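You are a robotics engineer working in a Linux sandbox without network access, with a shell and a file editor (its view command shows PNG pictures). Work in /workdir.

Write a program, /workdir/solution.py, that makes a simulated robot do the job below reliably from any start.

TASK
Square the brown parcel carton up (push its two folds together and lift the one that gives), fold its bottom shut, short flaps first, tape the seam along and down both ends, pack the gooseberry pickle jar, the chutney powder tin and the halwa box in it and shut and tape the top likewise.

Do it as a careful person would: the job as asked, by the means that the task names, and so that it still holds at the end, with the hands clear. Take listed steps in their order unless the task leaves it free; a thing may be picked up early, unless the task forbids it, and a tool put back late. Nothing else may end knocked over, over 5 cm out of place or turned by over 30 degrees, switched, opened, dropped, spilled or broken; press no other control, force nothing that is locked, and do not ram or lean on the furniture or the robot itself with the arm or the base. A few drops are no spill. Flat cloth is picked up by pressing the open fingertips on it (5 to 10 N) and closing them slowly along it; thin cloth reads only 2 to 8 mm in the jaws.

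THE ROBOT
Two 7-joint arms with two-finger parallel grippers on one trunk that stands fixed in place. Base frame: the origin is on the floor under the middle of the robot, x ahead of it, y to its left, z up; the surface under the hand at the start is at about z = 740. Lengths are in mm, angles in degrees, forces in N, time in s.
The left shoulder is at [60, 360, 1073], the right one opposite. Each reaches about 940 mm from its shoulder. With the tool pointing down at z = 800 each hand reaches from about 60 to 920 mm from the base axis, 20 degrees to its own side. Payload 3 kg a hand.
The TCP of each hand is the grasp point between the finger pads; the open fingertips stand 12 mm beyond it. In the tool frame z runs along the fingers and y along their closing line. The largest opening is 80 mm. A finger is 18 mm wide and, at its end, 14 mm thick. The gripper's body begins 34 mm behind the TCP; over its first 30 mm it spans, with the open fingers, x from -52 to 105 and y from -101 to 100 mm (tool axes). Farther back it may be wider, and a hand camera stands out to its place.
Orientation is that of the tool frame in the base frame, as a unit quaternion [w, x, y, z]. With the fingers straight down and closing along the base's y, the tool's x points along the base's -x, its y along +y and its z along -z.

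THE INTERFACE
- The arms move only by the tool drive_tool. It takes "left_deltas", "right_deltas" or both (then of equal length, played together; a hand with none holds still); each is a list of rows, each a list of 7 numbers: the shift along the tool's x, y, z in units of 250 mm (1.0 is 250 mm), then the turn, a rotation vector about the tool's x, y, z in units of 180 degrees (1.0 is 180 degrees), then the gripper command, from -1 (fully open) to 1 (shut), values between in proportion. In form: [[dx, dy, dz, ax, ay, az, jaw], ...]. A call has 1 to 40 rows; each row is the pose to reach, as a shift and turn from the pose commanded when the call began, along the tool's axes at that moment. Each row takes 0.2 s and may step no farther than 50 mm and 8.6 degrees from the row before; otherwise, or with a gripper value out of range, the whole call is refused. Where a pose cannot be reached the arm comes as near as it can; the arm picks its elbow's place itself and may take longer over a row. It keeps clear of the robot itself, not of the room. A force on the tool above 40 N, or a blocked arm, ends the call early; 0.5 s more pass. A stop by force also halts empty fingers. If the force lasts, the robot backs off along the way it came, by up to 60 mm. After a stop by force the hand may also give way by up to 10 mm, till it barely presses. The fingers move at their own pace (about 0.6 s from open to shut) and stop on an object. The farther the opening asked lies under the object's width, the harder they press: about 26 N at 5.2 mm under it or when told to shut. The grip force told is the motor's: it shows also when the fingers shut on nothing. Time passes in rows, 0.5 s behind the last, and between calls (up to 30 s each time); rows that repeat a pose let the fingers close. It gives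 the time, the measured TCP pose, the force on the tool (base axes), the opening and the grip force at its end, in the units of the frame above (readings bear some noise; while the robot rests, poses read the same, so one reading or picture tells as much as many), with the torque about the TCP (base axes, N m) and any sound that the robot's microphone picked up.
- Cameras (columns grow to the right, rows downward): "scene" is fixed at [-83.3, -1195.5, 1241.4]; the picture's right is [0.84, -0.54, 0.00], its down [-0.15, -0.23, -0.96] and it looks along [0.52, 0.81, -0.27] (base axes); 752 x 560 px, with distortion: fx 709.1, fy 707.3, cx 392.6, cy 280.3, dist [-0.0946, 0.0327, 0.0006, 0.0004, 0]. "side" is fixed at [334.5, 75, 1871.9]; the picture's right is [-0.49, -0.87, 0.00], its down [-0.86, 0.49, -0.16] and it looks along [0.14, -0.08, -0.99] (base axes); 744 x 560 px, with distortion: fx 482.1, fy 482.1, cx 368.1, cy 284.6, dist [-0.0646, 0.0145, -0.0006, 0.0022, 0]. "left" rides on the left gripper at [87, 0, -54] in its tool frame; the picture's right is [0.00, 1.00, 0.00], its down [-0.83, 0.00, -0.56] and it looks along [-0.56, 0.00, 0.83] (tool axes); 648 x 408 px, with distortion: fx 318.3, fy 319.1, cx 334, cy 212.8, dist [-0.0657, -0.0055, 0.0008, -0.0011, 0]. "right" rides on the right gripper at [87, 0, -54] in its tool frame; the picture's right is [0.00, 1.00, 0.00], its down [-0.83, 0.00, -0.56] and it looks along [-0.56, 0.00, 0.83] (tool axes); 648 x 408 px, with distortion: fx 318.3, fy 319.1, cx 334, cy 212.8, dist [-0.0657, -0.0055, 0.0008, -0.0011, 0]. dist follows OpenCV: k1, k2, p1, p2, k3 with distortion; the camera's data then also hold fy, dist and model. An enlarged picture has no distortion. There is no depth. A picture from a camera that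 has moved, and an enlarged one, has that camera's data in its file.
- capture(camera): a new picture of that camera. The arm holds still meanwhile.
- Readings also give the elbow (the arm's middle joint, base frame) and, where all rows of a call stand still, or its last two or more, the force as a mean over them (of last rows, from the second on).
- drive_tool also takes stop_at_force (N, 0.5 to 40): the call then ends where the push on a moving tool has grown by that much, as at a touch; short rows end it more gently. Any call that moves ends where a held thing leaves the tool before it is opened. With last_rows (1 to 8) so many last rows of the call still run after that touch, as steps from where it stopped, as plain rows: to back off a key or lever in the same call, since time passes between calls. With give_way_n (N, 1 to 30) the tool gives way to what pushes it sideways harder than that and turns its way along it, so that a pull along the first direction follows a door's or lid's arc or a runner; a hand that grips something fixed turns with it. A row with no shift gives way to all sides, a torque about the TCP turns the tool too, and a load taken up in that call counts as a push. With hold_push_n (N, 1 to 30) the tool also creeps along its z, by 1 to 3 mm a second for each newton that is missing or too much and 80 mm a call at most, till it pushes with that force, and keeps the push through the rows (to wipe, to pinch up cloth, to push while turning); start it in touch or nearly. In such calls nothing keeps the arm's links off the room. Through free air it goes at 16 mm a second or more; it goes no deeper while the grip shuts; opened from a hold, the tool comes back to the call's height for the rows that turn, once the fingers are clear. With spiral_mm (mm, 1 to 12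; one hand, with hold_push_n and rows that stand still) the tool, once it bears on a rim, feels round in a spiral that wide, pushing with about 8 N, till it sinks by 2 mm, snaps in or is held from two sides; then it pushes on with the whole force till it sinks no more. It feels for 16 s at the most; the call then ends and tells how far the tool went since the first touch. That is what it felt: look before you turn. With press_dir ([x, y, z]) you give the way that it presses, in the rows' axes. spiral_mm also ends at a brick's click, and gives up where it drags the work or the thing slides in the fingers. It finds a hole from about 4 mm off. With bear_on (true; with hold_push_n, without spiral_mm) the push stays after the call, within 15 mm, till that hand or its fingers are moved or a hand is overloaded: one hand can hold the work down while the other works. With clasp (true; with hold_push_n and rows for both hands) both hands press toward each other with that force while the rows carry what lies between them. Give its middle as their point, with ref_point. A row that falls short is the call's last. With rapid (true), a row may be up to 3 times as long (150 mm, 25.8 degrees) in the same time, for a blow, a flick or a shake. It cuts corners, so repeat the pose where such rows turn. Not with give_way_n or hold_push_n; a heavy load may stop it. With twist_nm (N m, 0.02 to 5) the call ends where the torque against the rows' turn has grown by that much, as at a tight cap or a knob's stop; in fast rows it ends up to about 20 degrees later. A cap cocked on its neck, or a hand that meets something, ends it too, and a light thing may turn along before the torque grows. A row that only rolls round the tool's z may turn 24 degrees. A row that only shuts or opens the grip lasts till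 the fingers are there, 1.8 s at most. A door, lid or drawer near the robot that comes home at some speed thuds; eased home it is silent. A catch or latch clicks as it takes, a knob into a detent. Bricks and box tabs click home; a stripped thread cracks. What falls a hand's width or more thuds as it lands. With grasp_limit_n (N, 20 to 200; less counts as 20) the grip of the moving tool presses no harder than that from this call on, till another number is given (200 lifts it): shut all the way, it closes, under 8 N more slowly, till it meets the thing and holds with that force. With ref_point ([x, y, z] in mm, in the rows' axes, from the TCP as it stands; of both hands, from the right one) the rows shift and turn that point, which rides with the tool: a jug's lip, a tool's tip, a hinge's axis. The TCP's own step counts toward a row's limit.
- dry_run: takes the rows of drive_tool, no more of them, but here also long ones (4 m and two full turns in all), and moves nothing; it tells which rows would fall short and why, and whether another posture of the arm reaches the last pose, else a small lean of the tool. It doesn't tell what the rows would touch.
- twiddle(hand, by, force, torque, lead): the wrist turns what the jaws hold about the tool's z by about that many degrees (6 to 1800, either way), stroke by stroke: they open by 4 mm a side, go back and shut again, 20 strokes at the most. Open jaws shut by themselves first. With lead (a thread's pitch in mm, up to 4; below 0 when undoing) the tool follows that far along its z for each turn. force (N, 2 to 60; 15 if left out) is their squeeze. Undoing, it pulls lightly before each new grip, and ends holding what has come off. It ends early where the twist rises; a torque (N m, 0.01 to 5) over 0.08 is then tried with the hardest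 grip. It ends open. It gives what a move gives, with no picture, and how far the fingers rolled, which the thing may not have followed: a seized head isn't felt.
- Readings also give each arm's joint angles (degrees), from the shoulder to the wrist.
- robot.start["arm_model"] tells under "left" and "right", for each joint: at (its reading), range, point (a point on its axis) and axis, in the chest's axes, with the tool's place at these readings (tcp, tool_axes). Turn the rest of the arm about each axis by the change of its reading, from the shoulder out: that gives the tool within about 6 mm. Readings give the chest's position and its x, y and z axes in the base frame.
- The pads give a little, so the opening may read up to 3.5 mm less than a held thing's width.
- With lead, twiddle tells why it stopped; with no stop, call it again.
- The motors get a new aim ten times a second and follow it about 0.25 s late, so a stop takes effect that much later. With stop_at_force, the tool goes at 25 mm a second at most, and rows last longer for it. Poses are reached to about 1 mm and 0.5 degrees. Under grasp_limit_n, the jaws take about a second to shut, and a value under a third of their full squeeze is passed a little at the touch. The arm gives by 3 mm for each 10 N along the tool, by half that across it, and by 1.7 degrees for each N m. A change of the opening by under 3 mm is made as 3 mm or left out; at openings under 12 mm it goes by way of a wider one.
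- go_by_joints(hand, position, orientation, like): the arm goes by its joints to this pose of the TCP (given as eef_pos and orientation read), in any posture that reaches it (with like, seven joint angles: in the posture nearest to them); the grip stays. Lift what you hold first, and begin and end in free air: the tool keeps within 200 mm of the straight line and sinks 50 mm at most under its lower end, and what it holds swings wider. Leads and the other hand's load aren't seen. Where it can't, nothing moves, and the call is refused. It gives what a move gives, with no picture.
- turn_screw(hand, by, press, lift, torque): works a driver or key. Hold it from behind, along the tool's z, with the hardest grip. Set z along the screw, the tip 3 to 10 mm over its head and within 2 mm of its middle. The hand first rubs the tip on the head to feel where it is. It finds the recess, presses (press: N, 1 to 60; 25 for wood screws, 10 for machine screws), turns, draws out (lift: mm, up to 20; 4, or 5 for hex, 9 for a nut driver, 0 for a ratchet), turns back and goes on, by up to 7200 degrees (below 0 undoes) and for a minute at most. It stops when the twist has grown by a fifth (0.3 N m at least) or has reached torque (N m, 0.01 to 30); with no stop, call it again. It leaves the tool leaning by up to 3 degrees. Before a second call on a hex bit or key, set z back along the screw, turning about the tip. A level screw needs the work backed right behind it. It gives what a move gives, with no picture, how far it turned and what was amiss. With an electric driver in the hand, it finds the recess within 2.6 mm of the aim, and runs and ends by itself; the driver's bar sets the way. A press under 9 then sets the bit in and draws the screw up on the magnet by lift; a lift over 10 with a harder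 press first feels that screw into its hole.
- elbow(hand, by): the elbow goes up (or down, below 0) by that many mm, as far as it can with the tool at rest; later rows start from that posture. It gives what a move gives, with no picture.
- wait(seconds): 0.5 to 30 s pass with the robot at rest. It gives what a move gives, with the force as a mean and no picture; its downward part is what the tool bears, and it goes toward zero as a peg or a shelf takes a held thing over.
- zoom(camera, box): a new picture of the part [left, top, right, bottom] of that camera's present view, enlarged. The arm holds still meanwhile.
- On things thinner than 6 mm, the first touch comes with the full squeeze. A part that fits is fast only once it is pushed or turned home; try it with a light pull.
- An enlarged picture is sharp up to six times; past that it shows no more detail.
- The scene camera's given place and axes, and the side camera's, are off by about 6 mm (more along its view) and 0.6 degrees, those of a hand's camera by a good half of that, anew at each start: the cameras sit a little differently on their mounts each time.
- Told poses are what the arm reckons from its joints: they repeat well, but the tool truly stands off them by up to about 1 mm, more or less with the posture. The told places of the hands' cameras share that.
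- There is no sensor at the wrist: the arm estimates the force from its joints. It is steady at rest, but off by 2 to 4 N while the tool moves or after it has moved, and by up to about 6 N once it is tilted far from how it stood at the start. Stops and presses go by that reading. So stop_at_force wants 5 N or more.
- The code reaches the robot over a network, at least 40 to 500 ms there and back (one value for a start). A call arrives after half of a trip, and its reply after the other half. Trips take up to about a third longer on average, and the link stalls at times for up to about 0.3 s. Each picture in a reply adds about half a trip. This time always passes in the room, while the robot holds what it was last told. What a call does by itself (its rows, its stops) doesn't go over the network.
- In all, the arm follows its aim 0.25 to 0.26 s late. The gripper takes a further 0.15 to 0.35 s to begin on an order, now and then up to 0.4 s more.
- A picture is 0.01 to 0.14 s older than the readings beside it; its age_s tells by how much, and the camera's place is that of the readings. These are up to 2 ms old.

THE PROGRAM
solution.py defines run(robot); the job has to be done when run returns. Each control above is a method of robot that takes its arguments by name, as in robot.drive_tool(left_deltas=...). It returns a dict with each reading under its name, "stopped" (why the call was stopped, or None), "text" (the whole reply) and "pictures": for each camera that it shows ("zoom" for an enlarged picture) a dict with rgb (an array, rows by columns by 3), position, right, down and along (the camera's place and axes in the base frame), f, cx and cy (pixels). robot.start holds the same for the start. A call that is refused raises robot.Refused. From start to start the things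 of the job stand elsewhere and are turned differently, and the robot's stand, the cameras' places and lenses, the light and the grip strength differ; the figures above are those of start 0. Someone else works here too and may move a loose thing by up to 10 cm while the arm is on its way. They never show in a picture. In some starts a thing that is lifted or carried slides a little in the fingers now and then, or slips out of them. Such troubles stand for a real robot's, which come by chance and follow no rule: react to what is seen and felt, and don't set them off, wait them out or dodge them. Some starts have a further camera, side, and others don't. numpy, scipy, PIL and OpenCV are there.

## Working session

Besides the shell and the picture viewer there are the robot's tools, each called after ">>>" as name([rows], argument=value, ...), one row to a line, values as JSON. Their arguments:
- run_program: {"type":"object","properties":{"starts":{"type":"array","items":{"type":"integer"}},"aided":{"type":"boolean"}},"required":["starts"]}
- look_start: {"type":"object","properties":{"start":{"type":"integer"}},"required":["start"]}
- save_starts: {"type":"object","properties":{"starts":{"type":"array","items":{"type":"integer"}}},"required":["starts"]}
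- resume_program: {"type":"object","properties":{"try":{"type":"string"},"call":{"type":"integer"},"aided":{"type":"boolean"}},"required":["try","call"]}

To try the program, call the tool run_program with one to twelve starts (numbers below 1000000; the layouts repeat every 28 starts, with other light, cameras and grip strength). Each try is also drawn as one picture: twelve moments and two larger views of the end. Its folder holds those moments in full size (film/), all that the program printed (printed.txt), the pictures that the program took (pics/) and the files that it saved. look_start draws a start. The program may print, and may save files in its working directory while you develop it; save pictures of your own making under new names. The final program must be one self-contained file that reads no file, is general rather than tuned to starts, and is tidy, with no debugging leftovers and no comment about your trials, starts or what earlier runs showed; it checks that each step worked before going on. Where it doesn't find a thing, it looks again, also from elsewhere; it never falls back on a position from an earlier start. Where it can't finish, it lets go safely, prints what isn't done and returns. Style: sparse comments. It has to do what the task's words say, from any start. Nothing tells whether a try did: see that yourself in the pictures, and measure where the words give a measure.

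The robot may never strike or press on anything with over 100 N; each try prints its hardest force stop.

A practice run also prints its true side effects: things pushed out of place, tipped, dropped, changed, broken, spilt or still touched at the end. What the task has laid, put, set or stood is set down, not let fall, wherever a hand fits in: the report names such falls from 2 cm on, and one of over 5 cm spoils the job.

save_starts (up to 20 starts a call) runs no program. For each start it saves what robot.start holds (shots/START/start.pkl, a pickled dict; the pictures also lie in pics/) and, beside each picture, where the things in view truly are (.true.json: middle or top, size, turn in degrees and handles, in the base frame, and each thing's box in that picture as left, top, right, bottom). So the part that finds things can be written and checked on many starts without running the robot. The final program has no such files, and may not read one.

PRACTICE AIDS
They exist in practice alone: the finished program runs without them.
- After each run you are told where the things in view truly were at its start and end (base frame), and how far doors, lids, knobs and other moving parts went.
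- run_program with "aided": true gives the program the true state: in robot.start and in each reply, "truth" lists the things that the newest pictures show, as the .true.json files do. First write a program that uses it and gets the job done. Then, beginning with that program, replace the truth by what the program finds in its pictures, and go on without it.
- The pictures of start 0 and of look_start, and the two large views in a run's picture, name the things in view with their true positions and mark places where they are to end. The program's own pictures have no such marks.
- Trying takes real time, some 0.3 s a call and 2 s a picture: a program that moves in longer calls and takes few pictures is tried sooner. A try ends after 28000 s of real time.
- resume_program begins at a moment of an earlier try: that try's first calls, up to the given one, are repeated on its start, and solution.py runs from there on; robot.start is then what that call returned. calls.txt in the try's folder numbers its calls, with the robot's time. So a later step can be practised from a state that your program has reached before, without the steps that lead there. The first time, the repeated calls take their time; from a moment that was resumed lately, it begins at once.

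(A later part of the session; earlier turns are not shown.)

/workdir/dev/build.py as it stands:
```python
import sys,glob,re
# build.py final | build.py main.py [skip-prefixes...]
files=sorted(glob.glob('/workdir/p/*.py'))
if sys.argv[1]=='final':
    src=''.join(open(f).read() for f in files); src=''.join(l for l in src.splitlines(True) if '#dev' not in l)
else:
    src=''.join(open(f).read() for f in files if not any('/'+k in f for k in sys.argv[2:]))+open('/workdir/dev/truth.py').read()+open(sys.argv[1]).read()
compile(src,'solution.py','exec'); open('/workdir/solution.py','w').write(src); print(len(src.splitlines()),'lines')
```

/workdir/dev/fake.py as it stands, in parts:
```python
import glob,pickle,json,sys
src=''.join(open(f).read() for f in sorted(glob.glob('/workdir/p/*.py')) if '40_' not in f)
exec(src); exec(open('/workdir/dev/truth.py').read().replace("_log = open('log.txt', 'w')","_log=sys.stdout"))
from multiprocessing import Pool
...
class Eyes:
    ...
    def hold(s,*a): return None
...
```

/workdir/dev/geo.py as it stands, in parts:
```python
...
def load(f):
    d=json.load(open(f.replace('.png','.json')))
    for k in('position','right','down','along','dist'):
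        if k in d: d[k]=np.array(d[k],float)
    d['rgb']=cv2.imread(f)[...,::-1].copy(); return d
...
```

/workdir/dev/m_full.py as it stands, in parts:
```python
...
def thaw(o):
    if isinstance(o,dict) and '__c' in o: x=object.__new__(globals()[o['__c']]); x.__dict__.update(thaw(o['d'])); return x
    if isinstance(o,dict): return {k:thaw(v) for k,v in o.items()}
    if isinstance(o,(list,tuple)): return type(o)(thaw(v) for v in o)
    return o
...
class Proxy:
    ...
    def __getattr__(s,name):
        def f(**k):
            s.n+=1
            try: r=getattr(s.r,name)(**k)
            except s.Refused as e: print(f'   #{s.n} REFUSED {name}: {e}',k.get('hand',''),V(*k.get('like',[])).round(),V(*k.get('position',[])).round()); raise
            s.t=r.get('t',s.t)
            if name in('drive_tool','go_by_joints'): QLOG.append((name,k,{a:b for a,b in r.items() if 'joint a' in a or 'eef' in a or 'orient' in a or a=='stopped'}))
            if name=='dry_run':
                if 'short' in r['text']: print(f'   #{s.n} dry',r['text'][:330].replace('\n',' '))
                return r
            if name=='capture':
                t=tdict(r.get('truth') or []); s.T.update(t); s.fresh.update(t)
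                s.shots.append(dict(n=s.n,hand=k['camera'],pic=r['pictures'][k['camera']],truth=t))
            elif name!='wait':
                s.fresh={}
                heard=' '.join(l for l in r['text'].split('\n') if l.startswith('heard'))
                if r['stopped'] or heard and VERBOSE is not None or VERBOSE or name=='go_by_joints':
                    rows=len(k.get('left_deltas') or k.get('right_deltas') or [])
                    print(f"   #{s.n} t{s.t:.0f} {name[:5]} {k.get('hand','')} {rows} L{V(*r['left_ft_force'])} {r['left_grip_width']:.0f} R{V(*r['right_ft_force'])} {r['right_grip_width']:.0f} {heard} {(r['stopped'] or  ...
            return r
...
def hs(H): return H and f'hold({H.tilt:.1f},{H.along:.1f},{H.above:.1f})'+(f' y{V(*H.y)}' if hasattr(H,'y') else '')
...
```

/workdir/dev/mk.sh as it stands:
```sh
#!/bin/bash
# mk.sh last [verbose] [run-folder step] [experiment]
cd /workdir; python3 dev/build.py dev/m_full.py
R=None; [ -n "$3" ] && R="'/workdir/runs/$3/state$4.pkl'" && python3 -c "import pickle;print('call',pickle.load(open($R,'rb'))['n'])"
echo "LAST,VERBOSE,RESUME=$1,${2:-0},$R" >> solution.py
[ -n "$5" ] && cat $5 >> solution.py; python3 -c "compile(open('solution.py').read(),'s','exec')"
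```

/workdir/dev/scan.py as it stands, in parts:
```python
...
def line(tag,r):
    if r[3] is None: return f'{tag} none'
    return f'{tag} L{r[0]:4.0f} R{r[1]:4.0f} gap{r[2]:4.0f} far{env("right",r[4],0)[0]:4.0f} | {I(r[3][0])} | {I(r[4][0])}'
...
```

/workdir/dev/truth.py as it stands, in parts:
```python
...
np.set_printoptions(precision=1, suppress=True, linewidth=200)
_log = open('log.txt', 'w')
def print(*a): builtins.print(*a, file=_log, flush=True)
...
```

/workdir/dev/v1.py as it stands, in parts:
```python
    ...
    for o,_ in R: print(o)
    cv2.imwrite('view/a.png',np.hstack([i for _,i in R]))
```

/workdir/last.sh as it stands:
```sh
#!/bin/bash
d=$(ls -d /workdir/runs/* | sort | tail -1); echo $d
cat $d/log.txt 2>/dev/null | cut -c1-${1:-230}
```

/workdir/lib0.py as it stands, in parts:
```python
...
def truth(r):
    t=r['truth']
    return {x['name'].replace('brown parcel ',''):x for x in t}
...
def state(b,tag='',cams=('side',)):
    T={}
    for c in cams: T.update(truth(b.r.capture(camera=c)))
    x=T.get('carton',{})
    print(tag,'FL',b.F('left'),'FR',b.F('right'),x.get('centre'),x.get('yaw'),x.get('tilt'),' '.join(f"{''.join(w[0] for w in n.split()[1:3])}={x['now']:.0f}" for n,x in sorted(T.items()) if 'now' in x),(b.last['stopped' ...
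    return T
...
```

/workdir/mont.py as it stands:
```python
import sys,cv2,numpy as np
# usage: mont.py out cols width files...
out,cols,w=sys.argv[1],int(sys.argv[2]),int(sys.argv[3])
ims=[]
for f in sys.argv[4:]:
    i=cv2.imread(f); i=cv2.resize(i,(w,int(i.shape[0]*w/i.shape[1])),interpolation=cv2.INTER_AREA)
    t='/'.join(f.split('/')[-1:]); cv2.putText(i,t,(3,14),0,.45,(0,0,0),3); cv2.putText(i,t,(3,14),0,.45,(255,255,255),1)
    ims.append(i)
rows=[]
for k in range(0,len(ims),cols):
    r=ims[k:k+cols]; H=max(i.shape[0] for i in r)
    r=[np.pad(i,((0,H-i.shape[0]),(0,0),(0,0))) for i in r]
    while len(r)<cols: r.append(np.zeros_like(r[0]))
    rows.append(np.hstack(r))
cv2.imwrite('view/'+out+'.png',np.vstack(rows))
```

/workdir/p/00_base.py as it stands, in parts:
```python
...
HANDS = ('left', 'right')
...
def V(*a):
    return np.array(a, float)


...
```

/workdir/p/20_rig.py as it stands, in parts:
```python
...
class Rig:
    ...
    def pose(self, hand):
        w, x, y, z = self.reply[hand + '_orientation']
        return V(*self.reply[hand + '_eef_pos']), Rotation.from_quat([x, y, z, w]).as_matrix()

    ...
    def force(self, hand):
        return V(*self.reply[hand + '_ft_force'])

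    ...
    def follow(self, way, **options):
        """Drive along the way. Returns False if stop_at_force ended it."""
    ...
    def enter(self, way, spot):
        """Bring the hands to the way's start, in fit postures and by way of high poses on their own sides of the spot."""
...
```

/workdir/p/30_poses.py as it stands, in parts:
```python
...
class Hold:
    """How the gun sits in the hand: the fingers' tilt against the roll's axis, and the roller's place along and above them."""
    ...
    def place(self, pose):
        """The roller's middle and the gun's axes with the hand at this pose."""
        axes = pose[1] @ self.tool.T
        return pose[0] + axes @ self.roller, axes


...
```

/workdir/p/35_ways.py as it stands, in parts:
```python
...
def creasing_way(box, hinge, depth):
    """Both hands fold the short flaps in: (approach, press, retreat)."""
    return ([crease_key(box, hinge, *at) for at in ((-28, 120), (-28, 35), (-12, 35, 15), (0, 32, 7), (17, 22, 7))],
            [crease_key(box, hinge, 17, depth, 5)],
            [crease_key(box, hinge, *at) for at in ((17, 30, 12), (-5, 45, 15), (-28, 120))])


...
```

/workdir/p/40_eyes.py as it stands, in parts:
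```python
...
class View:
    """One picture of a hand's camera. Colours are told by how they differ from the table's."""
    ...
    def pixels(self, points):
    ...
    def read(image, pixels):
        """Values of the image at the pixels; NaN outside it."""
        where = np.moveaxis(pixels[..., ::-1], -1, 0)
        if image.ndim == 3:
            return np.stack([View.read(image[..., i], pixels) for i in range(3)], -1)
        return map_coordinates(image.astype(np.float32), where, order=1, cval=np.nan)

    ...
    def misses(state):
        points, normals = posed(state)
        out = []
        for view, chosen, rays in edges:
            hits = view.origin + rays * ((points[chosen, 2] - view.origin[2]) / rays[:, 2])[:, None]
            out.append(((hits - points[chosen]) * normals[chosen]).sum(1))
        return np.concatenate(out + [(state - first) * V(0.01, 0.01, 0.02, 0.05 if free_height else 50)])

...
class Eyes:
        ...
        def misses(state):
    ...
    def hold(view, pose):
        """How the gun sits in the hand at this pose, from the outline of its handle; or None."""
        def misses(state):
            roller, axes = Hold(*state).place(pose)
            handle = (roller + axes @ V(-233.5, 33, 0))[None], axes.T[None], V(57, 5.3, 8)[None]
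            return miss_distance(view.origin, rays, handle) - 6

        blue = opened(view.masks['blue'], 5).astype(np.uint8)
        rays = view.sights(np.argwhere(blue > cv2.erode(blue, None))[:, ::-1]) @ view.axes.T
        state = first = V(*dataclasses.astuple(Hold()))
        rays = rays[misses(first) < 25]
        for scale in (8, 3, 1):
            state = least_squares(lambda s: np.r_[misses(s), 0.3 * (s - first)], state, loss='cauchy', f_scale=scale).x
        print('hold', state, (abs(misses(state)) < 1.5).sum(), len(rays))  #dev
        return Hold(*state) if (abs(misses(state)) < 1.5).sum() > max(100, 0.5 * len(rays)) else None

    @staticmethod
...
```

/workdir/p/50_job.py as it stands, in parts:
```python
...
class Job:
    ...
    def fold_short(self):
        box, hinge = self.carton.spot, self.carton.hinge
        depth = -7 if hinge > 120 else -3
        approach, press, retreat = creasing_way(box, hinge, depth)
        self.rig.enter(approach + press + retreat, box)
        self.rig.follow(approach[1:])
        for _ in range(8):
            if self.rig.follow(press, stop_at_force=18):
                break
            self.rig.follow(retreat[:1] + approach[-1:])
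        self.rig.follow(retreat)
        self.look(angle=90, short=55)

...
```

>>> resume_program(try="081_start21", call=95, aided=true)

```text
start 21: the program ran to its end; ended at 277 s after 36 calls; force stops 0; side effects: parcel back bottom is still touched; parcel front bottom is still touched; picture: runs/082_start21/film.png
truly, at the start (base frame, mm): brown parcel carton middle [490.0, -10.0, 742.0], turned -90.0 degrees; gooseberry pickle jar middle [606.0, 249.0, 782.0], turned 59.0 degrees; brown parcel carton inside top [445.0, -10.0, 813.0], turned -90.0 degrees; chutney powder tin middle [529.0, 295.0, 783.0], turned 59.0 degrees; halwa box middle [452.0, 341.0, 778.0], turned 59.0 degrees; brown parcel carton back wall middle [490.0, -150.0, 751.0], turned to 178.0 degrees (shut 90.0, open 0.0); brown parcel carton left wall middle [490.0, 20.0, 748.0], turned to 2.0 degrees (shut 90.0, open 0.0); brown parcel carton back bottom flap middle [404.0, -150.0, 751.0], turned to 0.0 degrees (shut 90.0, open 0.0); brown parcel carton right wall middle [490.0, -180.0, 744.0], turned to 2.0 degrees (shut 90.0, open 0.0); brown parcel carton front bottom flap middle [404.0, -10.0, 742.0], turned to 0.0 degrees (shut 90.0, open 0.0); brown parcel carton back top flap middle [576.0, -150.0, 751.0], turned to 0.0 degrees (shut 90.0, open 0.0); brown parcel carton left bottom flap middle [408.0, 20.0, 748.0], turned to 0.0 degrees (shut 90.0, open 0.0); brown parcel carton front top flap middle [576.0, -10.0, 742.0], turned to 0.0 degrees (shut 90.0, open 0.0); brown parcel carton right bottom flap middle [408.0, -180.0, 744.0], turned to -0.0 degrees (shut 90.0, open 0.0); brown parcel carton left top flap middle [572.0, 20.0, 748.0],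 turned to 0.0 degrees (shut 90.0, open 0.0); food board middle [529.0, 295.0, 744.0], turned 59.0 degrees
truly, at the end (base frame, mm): brown parcel carton middle [391.0, -70.0, 861.0], turned -114.0 degrees; gooseberry pickle jar middle [606.0, 249.0, 782.0], turned 59.0 degrees; brown parcel carton inside top [456.0, -100.0, 906.0], turned -114.0 degrees; chutney powder tin middle [529.0, 295.0, 783.0], turned 59.0 degrees; halwa box middle [452.0, 341.0, 778.0], turned 59.0 degrees; brown parcel carton right bottom flap middle [429.0, -164.0, 908.0], turned to 89.7 degrees (shut 90.0, open 0.0); brown parcel carton right wall middle [413.0, -196.0, 861.0], turned to 87.2 degrees (shut 90.0, open 0.0); brown parcel carton back bottom flap middle [486.0, -121.0, 912.0], turned to 90.0 degrees (shut 90.0, open 0.0); brown parcel carton front bottom flap middle [423.0, -85.0, 912.0], turned to 89.9 degrees (shut 90.0, open 0.0); brown parcel carton back wall middle [519.0, -136.0, 861.0], turned to 92.8 degrees (shut 90.0, open 0.0); brown parcel carton left bottom flap middle [481.0, -42.0, 908.0], turned to 89.7 degrees (shut 90.0, open 0.0); brown parcel carton right top flap middle [413.0, -196.0, 779.0], turned to 0.0 degrees (shut 90.0, open 0.0); brown parcel carton back top flap middle [518.0, -135.0, 775.0], turned to 1.9 degrees (shut 90.0, open 0.0); brown parcel carton front top flap middle [391.0, -71.0, 775.0], turned to 1.0 degrees (shut 90.0, open 0.0); brown parcel carton left wall middle [497.0, -11.0, 861.0], turned to 87.2 degrees (shut 90.0, open 0.0); brown parcel carton left top flap middle [497.0, -10.0, 779.0], turned to -0.3 degrees (shut 90.0, open 0.0)
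truly, parts that move: brown parcel carton back wall turns from 90 (shut) to 0 (open) degrees: 178 at the start, 92.7 to 178 on the way, 92.8 at the end; brown parcel carton left wall turns from 90 (shut) to 0 (open) degrees: 2 at the start, 2 to 87.3 on the way, 87.2 at the end; brown parcel carton back bottom flap turns from 90 (shut) to 0 (open) degrees: 0 at the start, 0 to 90 on the way, 90 at the end; brown parcel carton right wall turns from 90 (shut) to 0 (open) degrees: 2 at the start, 2 to 87.3 on the way, 87.2 at the end; brown parcel carton front bottom flap turns from 90 (shut) to 0 (open) degrees: 0 at the start, 0 to 90 on the way, 89.9 at the end; brown parcel carton back top flap turns from 90 (shut) to 0 (open) degrees: 0 at the start, 0 to 1.9 on the way, 1.9 at the end; brown parcel carton left bottom flap turns from 90 (shut) to 0 (open) degrees: 0 at the start, 0 to 89.7 on the way, 89.7 at the end; brown parcel carton front top flap turns from 90 (shut) to 0 (open) degrees: 0 at the start, 0 to 1.4 on the way, 1 at the end
```

```bash
cd /workdir; ./last.sh 300
```

```text
/workdir/runs/082_start21
== 7 tape the bottom #58 t0 real0
  #61 ('near', 9) R(-123,-2,-1) FR[-2.4 -0.7  0.1] FL[-1.2 -1.3 12.2] T0.29 w0.0 None (0.7,-0.3,-0.1) bb=90 fb=90 
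  #64 ('near', 9) R(-123,-1,-2) FR[-1.6  0.1 -0.7] FL[-1.5 -1.  12. ] T0.11 w0.0 None (0.7,-0.2,-0.1) bb=90 fb=90 
  #67 ('near', 9) R(-123,-1,-1) FR[-2.3 -0.  -0.3] FL[-2.1 -1.5 11.2] T0.14 w0.0 None (0.7,-0.2,-0.1) bb=90 fb=90 
  #70 ('near', 9) R(-123,-1,-1) FR[-0.8  1.5 -2.3] FL[-1.9 -2.4 11.8] T0.40 w0.0 None (0.7,-0.3,-0.1) bb=90 fb=90 
  #73 ('near', 9) R(-123,-1,-2) FR[-1.7 -0.4 -0.8] FL[-1.7 -1.2 11.2] T0.24 w0.0 None (0.8,-0.1,-0.1) bb=90 fb=90 
  #76 ('near', 9) R(-123,-2,-2) FR[ 0.5 -0.9 -0.6] FL[-1.9 -1.9 11.7] T0.22 w0.0 None (0.7,-0.3,-0.1) bb=90 fb=90 
  #79 ('near', 26) R(-123,-1,-18) FR[-0.9  0.6 -2.2] FL[-1.9 -2.2 12. ] T0.39 w0.0 None (0.7,-0.2,-0.1) bb=90 fb=90 
  #82 ('near', 26) R(-123,-1,-18) FR[-1.   0.8 -3. ] FL[-0.8 -2.9 13.7] T0.31 w0.0 None (0.7,-0.2,-0.1) bb=90 fb=90 
  #85 ('near', 26) R(-123,-1,-18) FR[-0.1 -0.2 -2. ] FL[-0.5 -1.9 11.4] T0.23 w0.0 None (0.7,-0.2,-0.1) bb=90 fb=90 
  #88 ('near', 26) R(-123,-1,-18) FR[ 0.1 -0.2 -1.5] FL[-1.  -1.6 12.4] T0.47 w0.0 None (0.8,-0.1,-0.1) bb=90 fb=90 
  #91 ('near', 26) R(-123,-2,-17) FR[-0.9 -2.1  0.3] FL[-2.3 -1.  11.9] T0.22 w0.0 None (0.8,-0.1,-0.1) bb=90 fb=90 
  #94 ('near', 26) R(-122,-1,-18) FR[-0.6  0.1 -1. ] FL[-1.8 -0.8 12.9] T0.27 w0.0 None (0.8,-0.1,-0.1) bb=90 fb=90 
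== end #94 t277 real46
```

```bash
cd /workdir; cat > dev/h1.py <<'E'
import glob,pickle,sys
exec(''.join(open(f).read() for f in sorted(glob.glob('/workdir/p/*.py')))); exec(open('/workdir/dev/truth.py').read().replace("_log = open('log.txt', 'w')","_log=sys.stdout")); exec(open('/workdir/dev/m_full.py').read())
run_,n=sys.argv[1],int(sys.argv[2])
S=pickle.load(open(f'runs/{run_}/shots2.pkl','rb')); Q=pickle.load(open(f'runs/{run_}/qlog.pkl','rb')); M=pickle.load(open(f'runs/{run_}/state7.pkl','rb'))['mounts']
s=[s for s in S if s['n']==n][0]; nxt=[s for s in S if s['n']==n+1][0]; v=View('left',s['pic'],M['left']); pr=nxt['pic']
A=np.column_stack([pr[k] for k in('right','down','along')]); R=A@np.linalg.inv(np.column_stack([(0,1,0),(-.83,0,-.56),(-.56,0,.83)])); 
r=min((r for _,_,r in Q),key=lambda r:np.linalg.norm(V(*r['right_eef_pos'])-(V(*pr['position'])-R@V(87,0,-54))))
w,x,y,z=r['right_orientation']; pose=V(*r['right_eef_pos']),Rotation.from_quat([x,y,z,w]).as_matrix()
H=thaw(nxt['hold']); E=Eyes.hold(v,pose); print(hs(H),hs(E),M['left'])
im=cv2.resize(s['pic']['rgb'][...,::-1],None,fx=3,fy=3,interpolation=cv2.INTER_CUBIC)
for h,col in((H,(0,255,0)),(E,(0,0,255))):
    if not h: continue
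    ro,ax=h.place(pose); P=np.array([ro+ax@(V(-233.5,33,0)+V(63,11.3,14)*V(a,b,c)) for a in(-1,1) for b in(-1,1) for c in(-1,1)]); px=(v.pixels(P)+.5)*3
    for i in range(8):
        for k in(1,2,4):
            if not i&k: cv2.line(im,tuple(px[i].astype(int)),tuple(px[i|k].astype(int)),col,1)
c=px.mean(0).astype(int); cv2.imwrite('view/a.png',im[max(0,c[1]-300):c[1]+400,max(0,c[0]-400):c[0]+400])
E
python3 dev/h1.py 081_start21 82
```

```text
hold [ 19.  177.7   0.7] 221 350
hold(18.7,173.4,-0.4) y[17.3  0.3] hold(19.0,177.7,0.7) [ 0.4 -3.2  5.9  0.3 -0.3  0.1]
```

View /workdir/view/a.png

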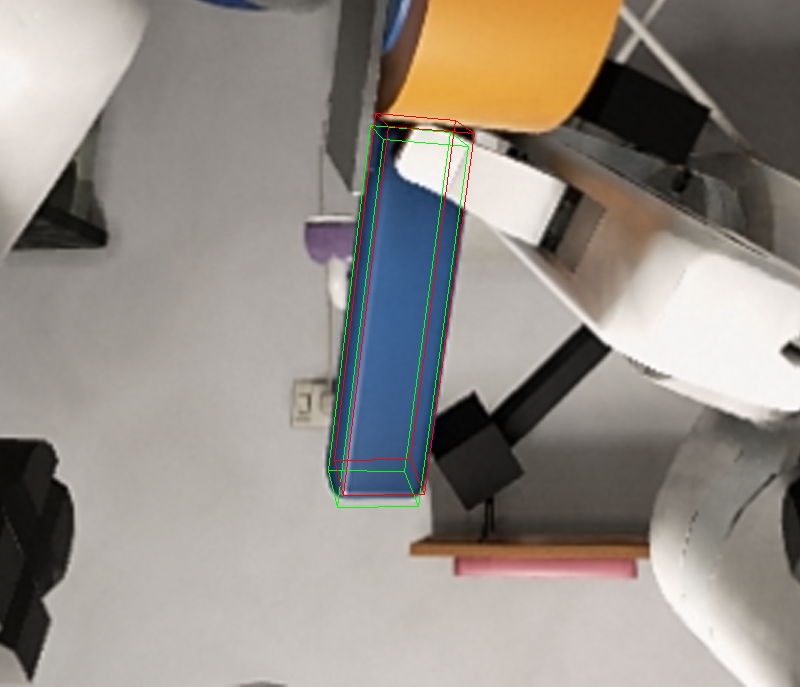

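```bash
cd /workdir; python3 - <<'E'
f='p/40_eyes.py'; s=open(f).read()
old="        return Hold(*state) if (abs(misses(state)) < 1.5).sum() > max(100, 0.5 * len(rays)) else None\n"
assert old in s
s=s.replace(old,"""        if (abs(misses(state)) < 1.5).sum() < max(100, 0.45 * len(rays)):
            return None
        state[1] -= np.clip(state[1] - first[1], -3, 3)
        return Hold(*state)
""")
open(f,'w').write(s)
E
export OMP_NUM_THREADS=1; dev/mk.sh 7 None 069_start21 7
```

```text
1663 lines
call 58
```

>>> resume_program(try="069_start21", call=58, aided=true)

```text
start 21: the program ran to its end; ended at 286 s after 52 calls; force stops 0; side effects: none; picture: runs/083_start21/film.png
truly, at the start (base frame, mm): brown parcel carton middle [490.0, -10.0, 742.0], turned -90.0 degrees; gooseberry pickle jar middle [606.0, 249.0, 782.0], turned 59.0 degrees; brown parcel carton inside top [445.0, -10.0, 813.0], turned -90.0 degrees; chutney powder tin middle [529.0, 295.0, 783.0], turned 59.0 degrees; halwa box middle [452.0, 341.0, 778.0], turned 59.0 degrees; brown parcel carton back wall middle [490.0, -150.0, 751.0], turned to 178.0 degrees (shut 90.0, open 0.0); brown parcel carton left wall middle [490.0, 20.0, 748.0], turned to 2.0 degrees (shut 90.0, open 0.0); brown parcel carton back bottom flap middle [404.0, -150.0, 751.0], turned to 0.0 degrees (shut 90.0, open 0.0); brown parcel carton right wall middle [490.0, -180.0, 744.0], turned to 2.0 degrees (shut 90.0, open 0.0); brown parcel carton front bottom flap middle [404.0, -10.0, 742.0], turned to 0.0 degrees (shut 90.0, open 0.0); brown parcel carton back top flap middle [576.0, -150.0, 751.0], turned to 0.0 degrees (shut 90.0, open 0.0); brown parcel carton left bottom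 flap middle [408.0, 20.0, 748.0], turned to 0.0 degrees (shut 90.0, open 0.0); brown parcel carton front top flap middle [576.0, -10.0, 742.0], turned to 0.0 degrees (shut 90.0, open 0.0); brown parcel carton right bottom flap middle [408.0, -180.0, 744.0], turned to -0.0 degrees (shut 90.0, open 0.0); brown parcel carton left top flap middle [572.0, 20.0, 748.0], turned to 0.0 degrees (shut 90.0, open 0.0); food board middle [529.0, 295.0, 744.0], turned 59.0 degrees
truly, at the end (base frame, mm): brown parcel carton middle [389.0, -70.0, 861.0], turned -114.0 degrees; gooseberry pickle jar middle [606.0, 249.0, 782.0], turned 59.0 degrees; brown parcel carton inside top [455.0, -99.0, 906.0], turned -114.0 degrees; chutney powder tin middle [529.0, 295.0, 783.0], turned 59.0 degrees; halwa box middle [452.0, 341.0, 778.0], turned 59.0 degrees; brown parcel carton right bottom flap middle [428.0, -163.0, 908.0], turned to 90.0 degrees (shut 90.0, open 0.0); brown parcel carton left bottom flap middle [479.0, -41.0, 908.0], turned to 90.0 degrees (shut 90.0, open 0.0); brown parcel carton front bottom flap middle [422.0, -85.0, 912.0], turned to 90.3 degrees (shut 90.0, open 0.0); brown parcel carton back bottom flap middle [485.0, -120.0, 912.0], turned to 90.1 degrees (shut 90.0, open 0.0); brown parcel carton right wall middle [412.0, -195.0, 861.0], turned to 87.2 degrees (shut 90.0, open 0.0); brown parcel carton left wall middle [495.0, -9.0, 861.0], turned to 87.2 degrees (shut 90.0, open 0.0); brown parcel carton back wall middle [518.0, -135.0, 861.0], turned to 92.8 degrees (shut 90.0, open 0.0); brown parcel carton right top flap middle [412.0, -195.0, 779.0], turned to 0.0 degrees (shut 90.0, open 0.0)
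truly, parts that move: brown parcel carton back wall turns from 90 (shut) to 0 (open) degrees: 178 at the start, 92.7 to 178 on the way, 92.8 at the end; brown parcel carton left wall turns from 90 (shut) to 0 (open) degrees: 2 at the start, 2 to 87.3 on the way, 87.2 at the end; brown parcel carton back bottom flap turns from 90 (shut) to 0 (open) degrees: 0 at the start, 0 to 90.1 on the way, 90.1 at the end; brown parcel carton right wall turns from 90 (shut) to 0 (open) degrees: 2 at the start, 2 to 87.3 on the way, 87.2 at the end; brown parcel carton front bottom flap turns from 90 (shut) to 0 (open) degrees: 0 at the start, 0 to 90.3 on the way, 90.3 at the end; brown parcel carton back top flap turns from 90 (shut) to 0 (open) degrees: 0 at the start, 0 to 2 on the way, 1 at the end; brown parcel carton left bottom flap turns from 90 (shut) to 0 (open) degrees: 0 at the start, 0 to 90 on the way, 90 at the end; brown parcel carton front top flap turns from 90 (shut) to 0 (open) degrees: 0 at the start, 0 to 1.9 on the way, 1.7 at the end
```

```bash
cd /workdir; ./last.sh 300
```

```text
/workdir/runs/083_start21
== 7 tape the bottom #58 t0 real0
gun 0.9861111044883728 0.9354838709677419
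  #62 gun (521.0,-381.3,9.3) (0.8,-1.5,-0.7)
   #65 dry left hand would fall short: row 13, 14, 15, 16, 17, 18, 19 (row 13: joint 3, 7 at its end (1 is at the shoulder); short by 76.0 mm and 5.0 degrees; another posture of the arm reaches the last pose)
   #66 t199 go_by left 0 L[ 0.5 -0.2  0.1] 30 R[-0.1 -0.7 -4.8] 22   q[-12.  -4.  54. 127.   9.  84. -53.]
   #67 t201 go_by left 0 L[1.2 1.7 0.5] 30 R[-0.1  0.2 -5.1] 22   q[ 24. -38.   3. 130.  36.  78. -78.]
   #68 dry left hand would fall short: row 14, 15, 16, 17, 18, 19 (row 14: the arm would meet the other arm; short by 98.0 mm and 2.0 degrees; another posture of the arm reaches the last pose)
   #69 t206 go_by right 0 L[0.9 1.2 0.1] 30 R[ 0.8  0.1 -7.3] 22   q[-51. -11.  38. 122.  34. 138.  -6.]
hold [ 19.2 177.2   0.3] 213 352
  #74 show (19.2,174.2,0.3) R(131,-76,90) FR[-1.4  0.2 -4.6] FL[-1.3 -0.3 -1.2] T0.18 w22.0 hold(18.2,173.6,-0.7) y[17.1  0.2] (1.0,-0.9,-0.1) bb=52 fb=49 
  #79 ('near', 43) (19.0,175.2,0.3) R(-123,0,-45) FR[ 0.2 -1.1 -6.4] FL[-2.3 -1.3 14.8] T0.23 w22.0 hold(17.9,174.6,-0.0) y[17.3  0.2] (0.9,-1.1,0.0) bb=90 fb=90 rip
  #82 ('near', 26) (18.8,176.2,0.3) R(-123,3,-28) FR[-0.8 -0.4 -5.8] FL[-0.6  0.6 15.1] T0.13 w22.0 hold(17.0,175.2,-0.1) y[16.9 -0.1] (0.9,-1.1,0.0) bb=90 fb=90 rip
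  #85 ('near', 9) (18.6,177.2,0.3) R(-123,2,-12) FR[-1.1 -0.4 -5.6] FL[-1.8 -1.1 13.9] T-0.02 w22.0 hold(16.8,177.2,-0.1) y[17.1 -0.8] (0.9,-1.1,0.0) bb=90 fb=90 rip
  #88 begin (18.6,176.6,0.3) R(-70,2,10) FR[-2.3  0.4  3.1] FL[-1.1 -1.7 14.3] T0.01 w22.0 hold(16.8,176.6,-0.1) y[17.5  0.7] (0.9,-1.1,0.0) bb=90 fb=90 rip, rip
  #91 along (18.6,176.7,0.3) R(92,7,10) FR[-4.1 -1.5  9.7] FL[1.5 0.7 0.2] T0.54 w22.0 hold(16.4,176.7,-0.3) y[17.2  0.1] (5.2,-2.2,0.2) bb=90 fb=90 rip, rip, rip, rip, rip
  #94 ('far', 9) (18.6,178.0,0.3) R(115,3,-14) FR[ 2.   0.  -3.7] FL[-0.8 -0.6 20.8] T-0.21 w22.0 hold(17.7,177.5,-0.3) y[17.2  0.6] (0.7,-0.7,0.0) bb=90 fb=90 rip
  #96 ('far', 26) (18.6,176.4,0.3) R(114,6,-27) FR[ 5.5 -0.3 -2.3] FL[-2.3 -1.3 18.8] T-0.50 w22.0 hold(16.5,176.8,-0.2) y[17.3  0.6] (-0.1,-0.6,-0.0) bb=90 fb=90 rip
  #98 ('far', 43) (18.6,175.1,0.3) R(112,6,-42) FR[ 6.4  0.2 -1.8] FL[-1.9 -1.3 18.6] T-0.32 w22.4 hold(16.7,177.3,-0.3) y[16.8  2. ] (-0.0,-0.3,0.2) bb=90 fb=90 rip
  #100 ('cut', True) (18.6,175.1,0.3) R(247,5,-37) FR[-1.3 -0.3 -6. ] FL[-0.7  1.  19.2] T0.14 w22.0 hold(16.5,177.4,-0.5) y[17.   0.8] (0.5,-0.7,0.1) bb=90 fb=90 snap
set()
  #110 fit (454.6,-101.9,245.8) th86 up s90 l88 q0.97 from(0.1,0.9,-0.1) err(-0.9,1.0,-0.1) true th87 up bb=90 fb=90 lb=90 rb=90 rt=0
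== end #110 t285 real184
```

```bash
cd /workdir; ls runs/083_start21/pics | tail -4; python3 mont.py a 2 700 $(ls runs/083_start21/pics/*.png | tail -2) runs/083_start21/film/10*.png runs/083_start21/film/11*.png
```

```text
140_left.json
140_left.png
141_right.json
141_right.png
```

View /workdir/view/a.png

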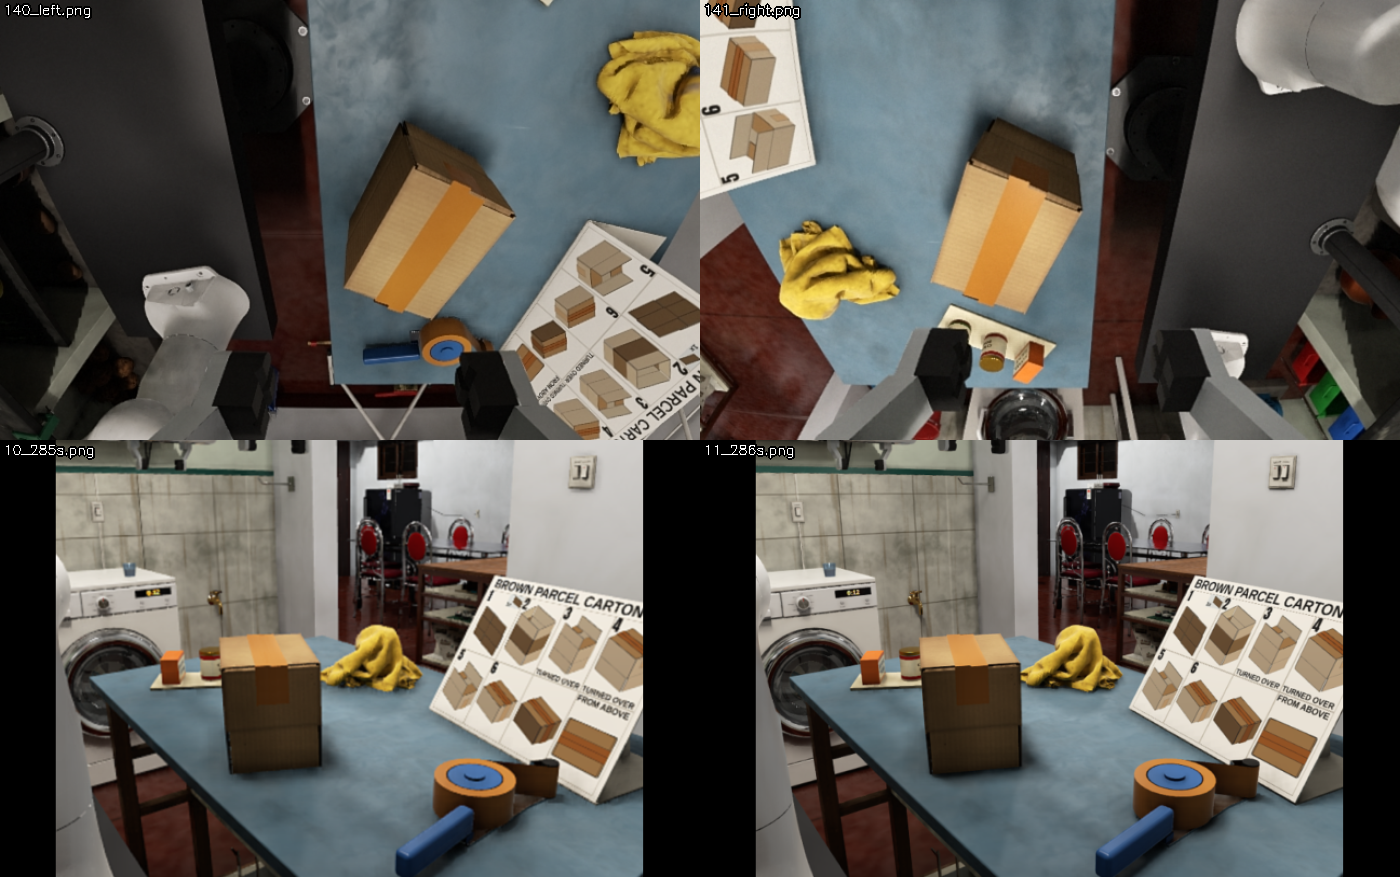

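```bash
cd /workdir; export OMP_NUM_THREADS=1; dev/mk.sh 14 None 083_start21 8
```

```text
1663 lines
call 110
```

>>> resume_program(try="083_start21", call=110, aided=true)

```text
start 21: the program ran to its end; ended at 484 s after 99 calls; force stops 0; side effects: none; picture: runs/084_start21/film.png
truly, at the start (base frame, mm): brown parcel carton middle [490.0, -10.0, 742.0], turned -90.0 degrees; gooseberry pickle jar middle [606.0, 249.0, 782.0], turned 59.0 degrees; brown parcel carton inside top [445.0, -10.0, 813.0], turned -90.0 degrees; chutney powder tin middle [529.0, 295.0, 783.0], turned 59.0 degrees; halwa box middle [452.0, 341.0, 778.0], turned 59.0 degrees; brown parcel carton back wall middle [490.0, -150.0, 751.0], turned to 178.0 degrees (shut 90.0, open 0.0); brown parcel carton left wall middle [490.0, 20.0, 748.0], turned to 2.0 degrees (shut 90.0, open 0.0); brown parcel carton back bottom flap middle [404.0, -150.0, 751.0], turned to 0.0 degrees (shut 90.0, open 0.0); brown parcel carton right wall middle [490.0, -180.0, 744.0], turned to 2.0 degrees (shut 90.0, open 0.0); brown parcel carton front bottom flap middle [404.0, -10.0, 742.0], turned to 0.0 degrees (shut 90.0, open 0.0); brown parcel carton back top flap middle [576.0, -150.0, 751.0], turned to 0.0 degrees (shut 90.0, open 0.0); brown parcel carton left bottom flap middle [408.0, 20.0, 748.0], turned to 0.0 degrees (shut 90.0, open 0.0); brown parcel carton front top flap middle [576.0, -10.0, 742.0], turned to 0.0 degrees (shut 90.0, open 0.0); brown parcel carton right bottom flap middle [408.0, -180.0, 744.0], turned to -0.0 degrees (shut 90.0, open 0.0); brown parcel carton left top flap middle [572.0, 20.0, 748.0], turned to 0.0 degrees (shut 90.0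, open 0.0); food board middle [529.0, 295.0, 744.0], turned 59.0 degrees
truly, at the end (base frame, mm): brown parcel carton middle [520.0, -135.0, 792.0], turned -114.0 degrees; gooseberry pickle jar middle [416.0, -162.0, 781.0], turned 65.0 degrees; chutney powder tin middle [491.0, -46.0, 782.0], turned 168.0 degrees; halwa box middle [455.0, -110.0, 777.0], turned 127.0 degrees; brown parcel carton right top flap middle [422.0, -179.0, 863.0], turned to 47.4 degrees (shut 90.0, open 0.0); brown parcel carton back top flap middle [359.0, -72.0, 863.0], turned to -55.3 degrees (shut 90.0, open 0.0); brown parcel carton left top flap middle [485.0, -39.0, 865.0], turned to 43.6 degrees (shut 90.0, open 0.0); brown parcel carton front top flap middle [547.0, -147.0, 863.0], turned to -55.1 degrees (shut 90.0, open 0.0); brown parcel carton right wall middle [413.0, -203.0, 792.0], turned to 87.2 degrees (shut 90.0, open 0.0)
truly, parts that move: brown parcel carton back wall turns from 90 (shut) to 0 (open) degrees: 178 at the start, 92.7 to 178 on the way, 92.8 at the end; brown parcel carton left wall turns from 90 (shut) to 0 (open) degrees: 2 at the start, 2 to 87.3 on the way, 87.2 at the end; brown parcel carton back bottom flap turns from 90 (shut) to 0 (open) degrees: 0 at the start, 0 to 90.1 on the way, 90.1 at the end; brown parcel carton right wall turns from 90 (shut) to 0 (open) degrees: 2 at the start, 2 to 87.3 on the way, 87.2 at the end; brown parcel carton front bottom flap turns from 90 (shut) to 0 (open) degrees: 0 at the start, 0 to 90.3 on the way, 90.1 at the end; brown parcel carton back top flap turns from 90 (shut) to 0 (open) degrees: 0 at the start, -70.1 to 2.1 on the way, -55.3 at the end; brown parcel carton left bottom flap turns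 from 90 (shut) to 0 (open) degrees: 0 at the start, 0 to 90 on the way, 89.7 at the end; brown parcel carton front top flap turns from 90 (shut) to 0 (open) degrees: 0 at the start, -72.8 to 1.9 on the way, -55.1 at the end
```

```bash
cd /workdir; ./last.sh 260
```

```text
/workdir/runs/084_start21
== 8 turn the carton over #110 t0 real0
   #111 dry left hand would fall short: row 28, 29, 30, 31, 32, 33, 34, 35, 36, 37, 38 (row 28: joint 5, 6 at its end (1 is at the shoulder); short by 11.0 mm and 7.0 degrees; another posture of the arm reaches the last pose) right hand would fall short: row 3
   #112 t291 go_by left 0 L[1.7 1.3 1.8] 53 R[ 0.4  0.6 -1.5] 56   q[  2.  -0.  15. 121.  47.  74.  63.]
   #113 t296 go_by right 0 L[1.9 0.8 0.8] 53 R[-1.4  1.7  0.3] 56   q[-32. -51.  21. 163.  64.  76.  72.]
   #118 dry left hand would fall short: row 1, 2 (row 1: joint 7 at its end (1 is at the shoulder); short by 154.0 mm and 119.0 degrees; another posture of the arm reaches the last pose) right hand would fall short: row 1, 2 (row 1: joint 7 at its end (1 is at
   #119 t318 go_by left 0 L[ 0.2  1.1 -0.7] 26 R[ 0.7 -1.2  0.1] 26   q[ 16. -21.  21. 118.   7.  82. -56.]
   #120 t322 go_by right 0 L[-1.3  0.7  0.4] 26 R[ 0.8 -0.8 -0.6] 26   q[ -8. -40.  10. 133.   7.  86. -90.]
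  #125 fit (483.7,-128.6,266.1) th92 ly s2 l3 q1.00 from(-4.8,-2.0,-1.1) err(2.8,-0.2,0.1) true th87 ly fb=90 ft=1 lb=90 lt=-0 rb=90 rt=0
== 9 stand the carton on its bottom #125 t325 real51
  #134 fit (454.6,-110.3,246.4) th92 up s-0 l0 q0.99 from(1.6,-4.3,-0.4) err(-0.6,0.7,-0.1) true th87 up bt=1 ft=0 lt=-0 rt=0
== 10 spread the top flaps #134 t344 real73
  #143 fit (454.4,-109.6,246.3) th92 up s-0 l-56 q0.93 from(0.6,0.4,0.1) err(-0.6,0.2,0.0) true th87 up bt=-55 ft=-55 lt=-0 rt=0
== 11 pack the halwa box #143 t362 real92
item halwa box 1.0 1.0
  #150 halwa ('(451.6,342.0,59.2)', np.int64(68)) ('(0.7,0.8,0.2)', 68.0)
  #160 fit (454.1,-109.3,246.3) th92 up s-0 l-56 q0.91 from(0.2,0.4,-0.0) err(-0.5,0.3,-0.2) true th87 up bt=-55 ft=-55 lt=-0 rt=0
== 12 pack the gooseberry pickle jar #160 t393 real122
item gooseberry pickle jar 0.9946185350418091 0.8064516129032258
  #167 goose ('(610.0,250.1,-10.8)', np.int64(68)) ('(3.1,-2.9,-69.8)', 76.0)
  #177 fit (454.1,-109.1,246.4) th92 up s-0 l-56 q0.90 from(0.2,0.1,-0.0) err(-0.6,0.2,-0.1) true th87 up bt=-55 ft=-55 lt=-0 rt=0
== 13 pack the chutney powder tin #177 t424 real150
item chutney powder tin 0.9534087181091309 1.0
  #184 chutn ('(529.1,295.7,1.5)', np.int64(78)) ('(0.7,0.3,-57.5)', 78.0)
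  #194 fit (454.5,-109.1,246.5) th92 up s-0 l-57 q0.95 from(0.1,-0.3,-0.2) err(-0.8,0.5,0.1) true th87 up bt=-55 ft=-55 lt=-0 rt=0
== 14 fold the short top flaps #194 t457 real186
   #195 dry right hand would fall short: row 2, 3, 4, 5, 6, 7, 8, 9, 10, 11, 12, 13, 14 (row 2: the arm would meet the robot's body; short by 7.0 mm and 0.0 degrees; another posture of the arm reaches the last pose)
   #196 t461 go_by left 0 L[-1.2  1.8  2.2] 64 R[-0.4 -0.2 -2.1] 50   q[ 33.   0. -17. 122.  54.  76.  59.]
   #197 t466 go_by right 0 L[-1.   2.3 -0.7] 64 R[-1.4  3.   1.4] 50   q[-14. -45.   2. 164.  62.  65.  71.]
   #203 dry right hand would fall short: row 1, 2 (row 1: joint 4 at its end (1 is at the shoulder); short by 200.0 mm and 125.0 degrees; another posture of the arm reaches the last pose)
   #204 t478 go_by right 0 L[0.4 1.7 0.1] 0 R[ 0.6  1.3 -2.7] 0   q[ -5. -45.  11. 136.   8.  88. -88.]
  #209 fit (454.0,-109.1,246.3) th92 up s55 l-56 q0.94 from(-0.2,0.4,0.2) err(-0.7,0.3,-0.2) true th87 up bt=-55 ft=-55 lt=44 rt=47
== end #209 t484 real216
```

```bash
cd /workdir; python3 mont.py a 2 640 $(ls runs/084_start21/pics/*.png | tail -4)
```

```text
(no output)
```

View /workdir/view/a.png

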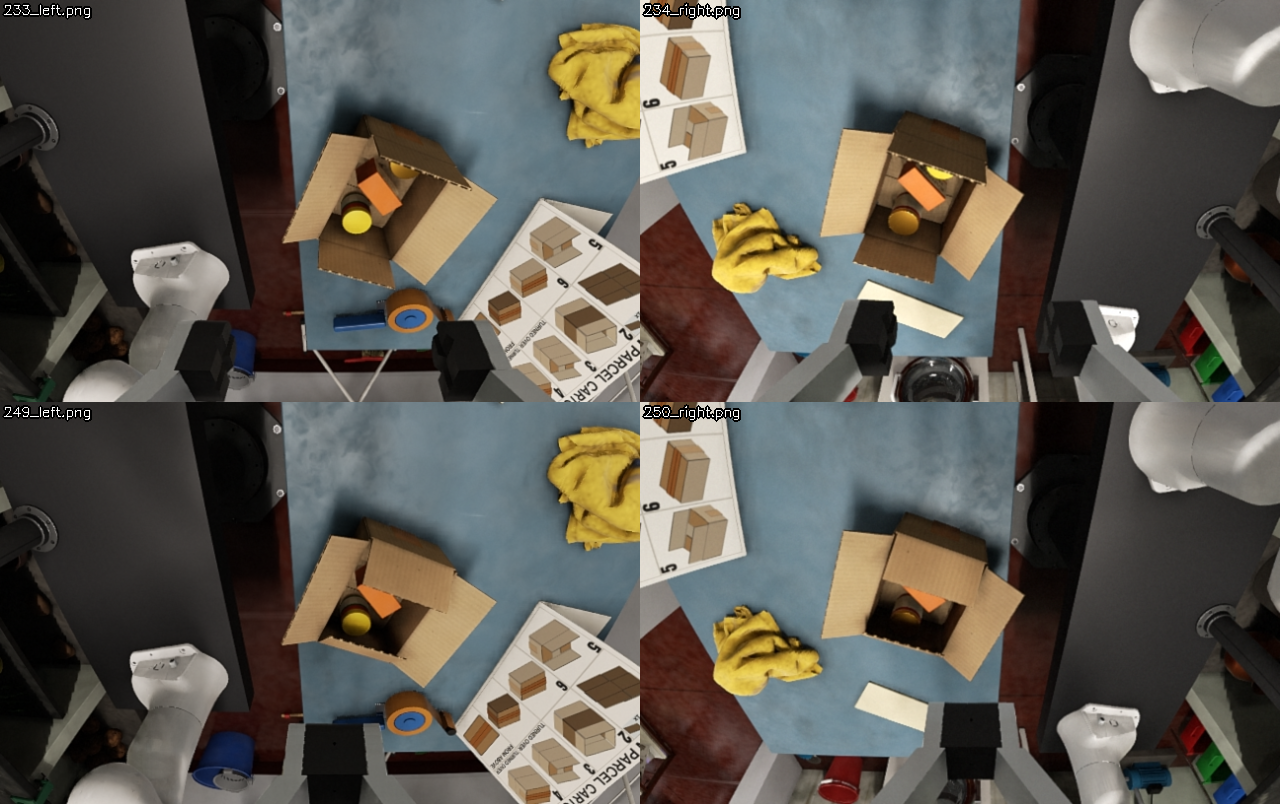

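```bash
cd /workdir; python3 - <<'E'
f='p/50_job.py'; s=open(f).read()
old=s[s.index("        depth = -7 if hinge"):s.index("        self.rig.follow(retreat)\n")]
s=s.replace(old,"""        approach, press, retreat = creasing_way(box, hinge, -7)
        self.rig.enter(approach + press + retreat, box)
        self.rig.follow(approach[1:])
        for _ in range(8):
            self.rig.follow(press, stop_at_force=18)
            print('crease', [(self.rig.pose(h)[0][2] - press[0][h][0][2]).round(1) for h in HANDS], [self.rig.force(h) for h in HANDS])  #dev
            if all(self.rig.pose(h)[0][2] < press[0][h][0][2] + 3 for h in HANDS):
                break
            self.rig.follow(retreat[:1] + approach[-1:])
""")
open(f,'w').write(s)
E
export OMP_NUM_THREADS=1; dev/mk.sh 16 None 084_start21 14
```

```text
1664 lines
call 194
```

>>> resume_program(try="084_start21", call=194, aided=true)

```text
start 21: the program ran to its end; ended at 639 s after 89 calls; force stops 0; side effects: none; picture: runs/085_start21/film.png
truly, at the start (base frame, mm): brown parcel carton middle [490.0, -10.0, 742.0], turned -90.0 degrees; gooseberry pickle jar middle [606.0, 249.0, 782.0], turned 59.0 degrees; brown parcel carton inside top [445.0, -10.0, 813.0], turned -90.0 degrees; chutney powder tin middle [529.0, 295.0, 783.0], turned 59.0 degrees; halwa box middle [452.0, 341.0, 778.0], turned 59.0 degrees; brown parcel carton back wall middle [490.0, -150.0, 751.0], turned to 178.0 degrees (shut 90.0, open 0.0); brown parcel carton left wall middle [490.0, 20.0, 748.0], turned to 2.0 degrees (shut 90.0, open 0.0); brown parcel carton back bottom flap middle [404.0, -150.0, 751.0], turned to 0.0 degrees (shut 90.0, open 0.0); brown parcel carton right wall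 middle [490.0, -180.0, 744.0], turned to 2.0 degrees (shut 90.0, open 0.0); brown parcel carton front bottom flap middle [404.0, -10.0, 742.0], turned to 0.0 degrees (shut 90.0, open 0.0); brown parcel carton back top flap middle [576.0, -150.0, 751.0], turned to 0.0 degrees (shut 90.0, open 0.0); brown parcel carton left bottom flap middle [408.0, 20.0, 748.0], turned to 0.0 degrees (shut 90.0, open 0.0); brown parcel carton front top flap middle [576.0, -10.0, 742.0], turned to 0.0 degrees (shut 90.0, open 0.0); brown parcel carton right bottom flap middle [408.0, -180.0, 744.0], turned to -0.0 degrees (shut 90.0, open 0.0); brown parcel carton left top flap middle [572.0, 20.0, 748.0], turned to 0.0 degrees (shut 90.0, open 0.0); food board middle [529.0, 295.0, 744.0], turned 59.0 degrees
truly, at the end (base frame, mm): brown parcel carton middle [521.0, -136.0, 792.0], turned -114.0 degrees; gooseberry pickle jar middle [417.0, -162.0, 781.0], turned 65.0 degrees; chutney powder tin middle [489.0, -54.0, 782.0], turned 162.0 degrees; halwa box middle [456.0, -110.0, 777.0], turned 127.0 degrees; brown parcel carton right top flap middle [426.0, -170.0, 839.0], turned to 90.0 degrees (shut 90.0, open 0.0); brown parcel carton left top flap middle [482.0, -50.0, 839.0], turned to 90.0 degrees (shut 90.0, open 0.0); brown parcel carton back top flap middle [420.0, -99.0, 843.0], turned to 90.3 degrees (shut 90.0, open 0.0); brown parcel carton front top flap middle [488.0, -121.0, 843.0], turned to 90.3 degrees (shut 90.0, open 0.0); brown parcel carton right wall middle [413.0, -203.0, 792.0], turned to 87.2 degrees (shut 90.0, open 0.0)
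truly, parts that move: brown parcel carton back wall turns from 90 (shut) to 0 (open) degrees: 178 at the start, 92.8 to 178 on the way, 92.8 at the end; brown parcel carton left wall turns from 90 (shut) to 0 (open) degrees: 2 at the start, 2 to 87.2 on the way, 87.2 at the end; brown parcel carton back bottom flap turns from 90 (shut) to 0 (open) degrees: 0 at the start, 0 to 90.1 on the way, 90 at the end; brown parcel carton right wall turns from 90 (shut) to 0 (open) degrees: 2 at the start, 2 to 87.2 on the way, 87.2 at the end; brown parcel carton front bottom flap turns from 90 (shut) to 0 (open) degrees: 0 at the start, 0 to 90.3 on the way, 90 at the end; brown parcel carton back top flap turns from 90 (shut) to 0 (open) degrees: 0 at the start, -70.1 to 90.3 on the way, 90.3 at the end; brown parcel carton left bottom flap turns from 90 (shut) to 0 (open) degrees: 0 at the start, 0 to 90 on the way, 89.7 at the end; brown parcel carton front top flap turns from 90 (shut) to 0 (open) degrees: 0 at the start, -71.9 to 90.3 on the way, 90.3 at the end
```

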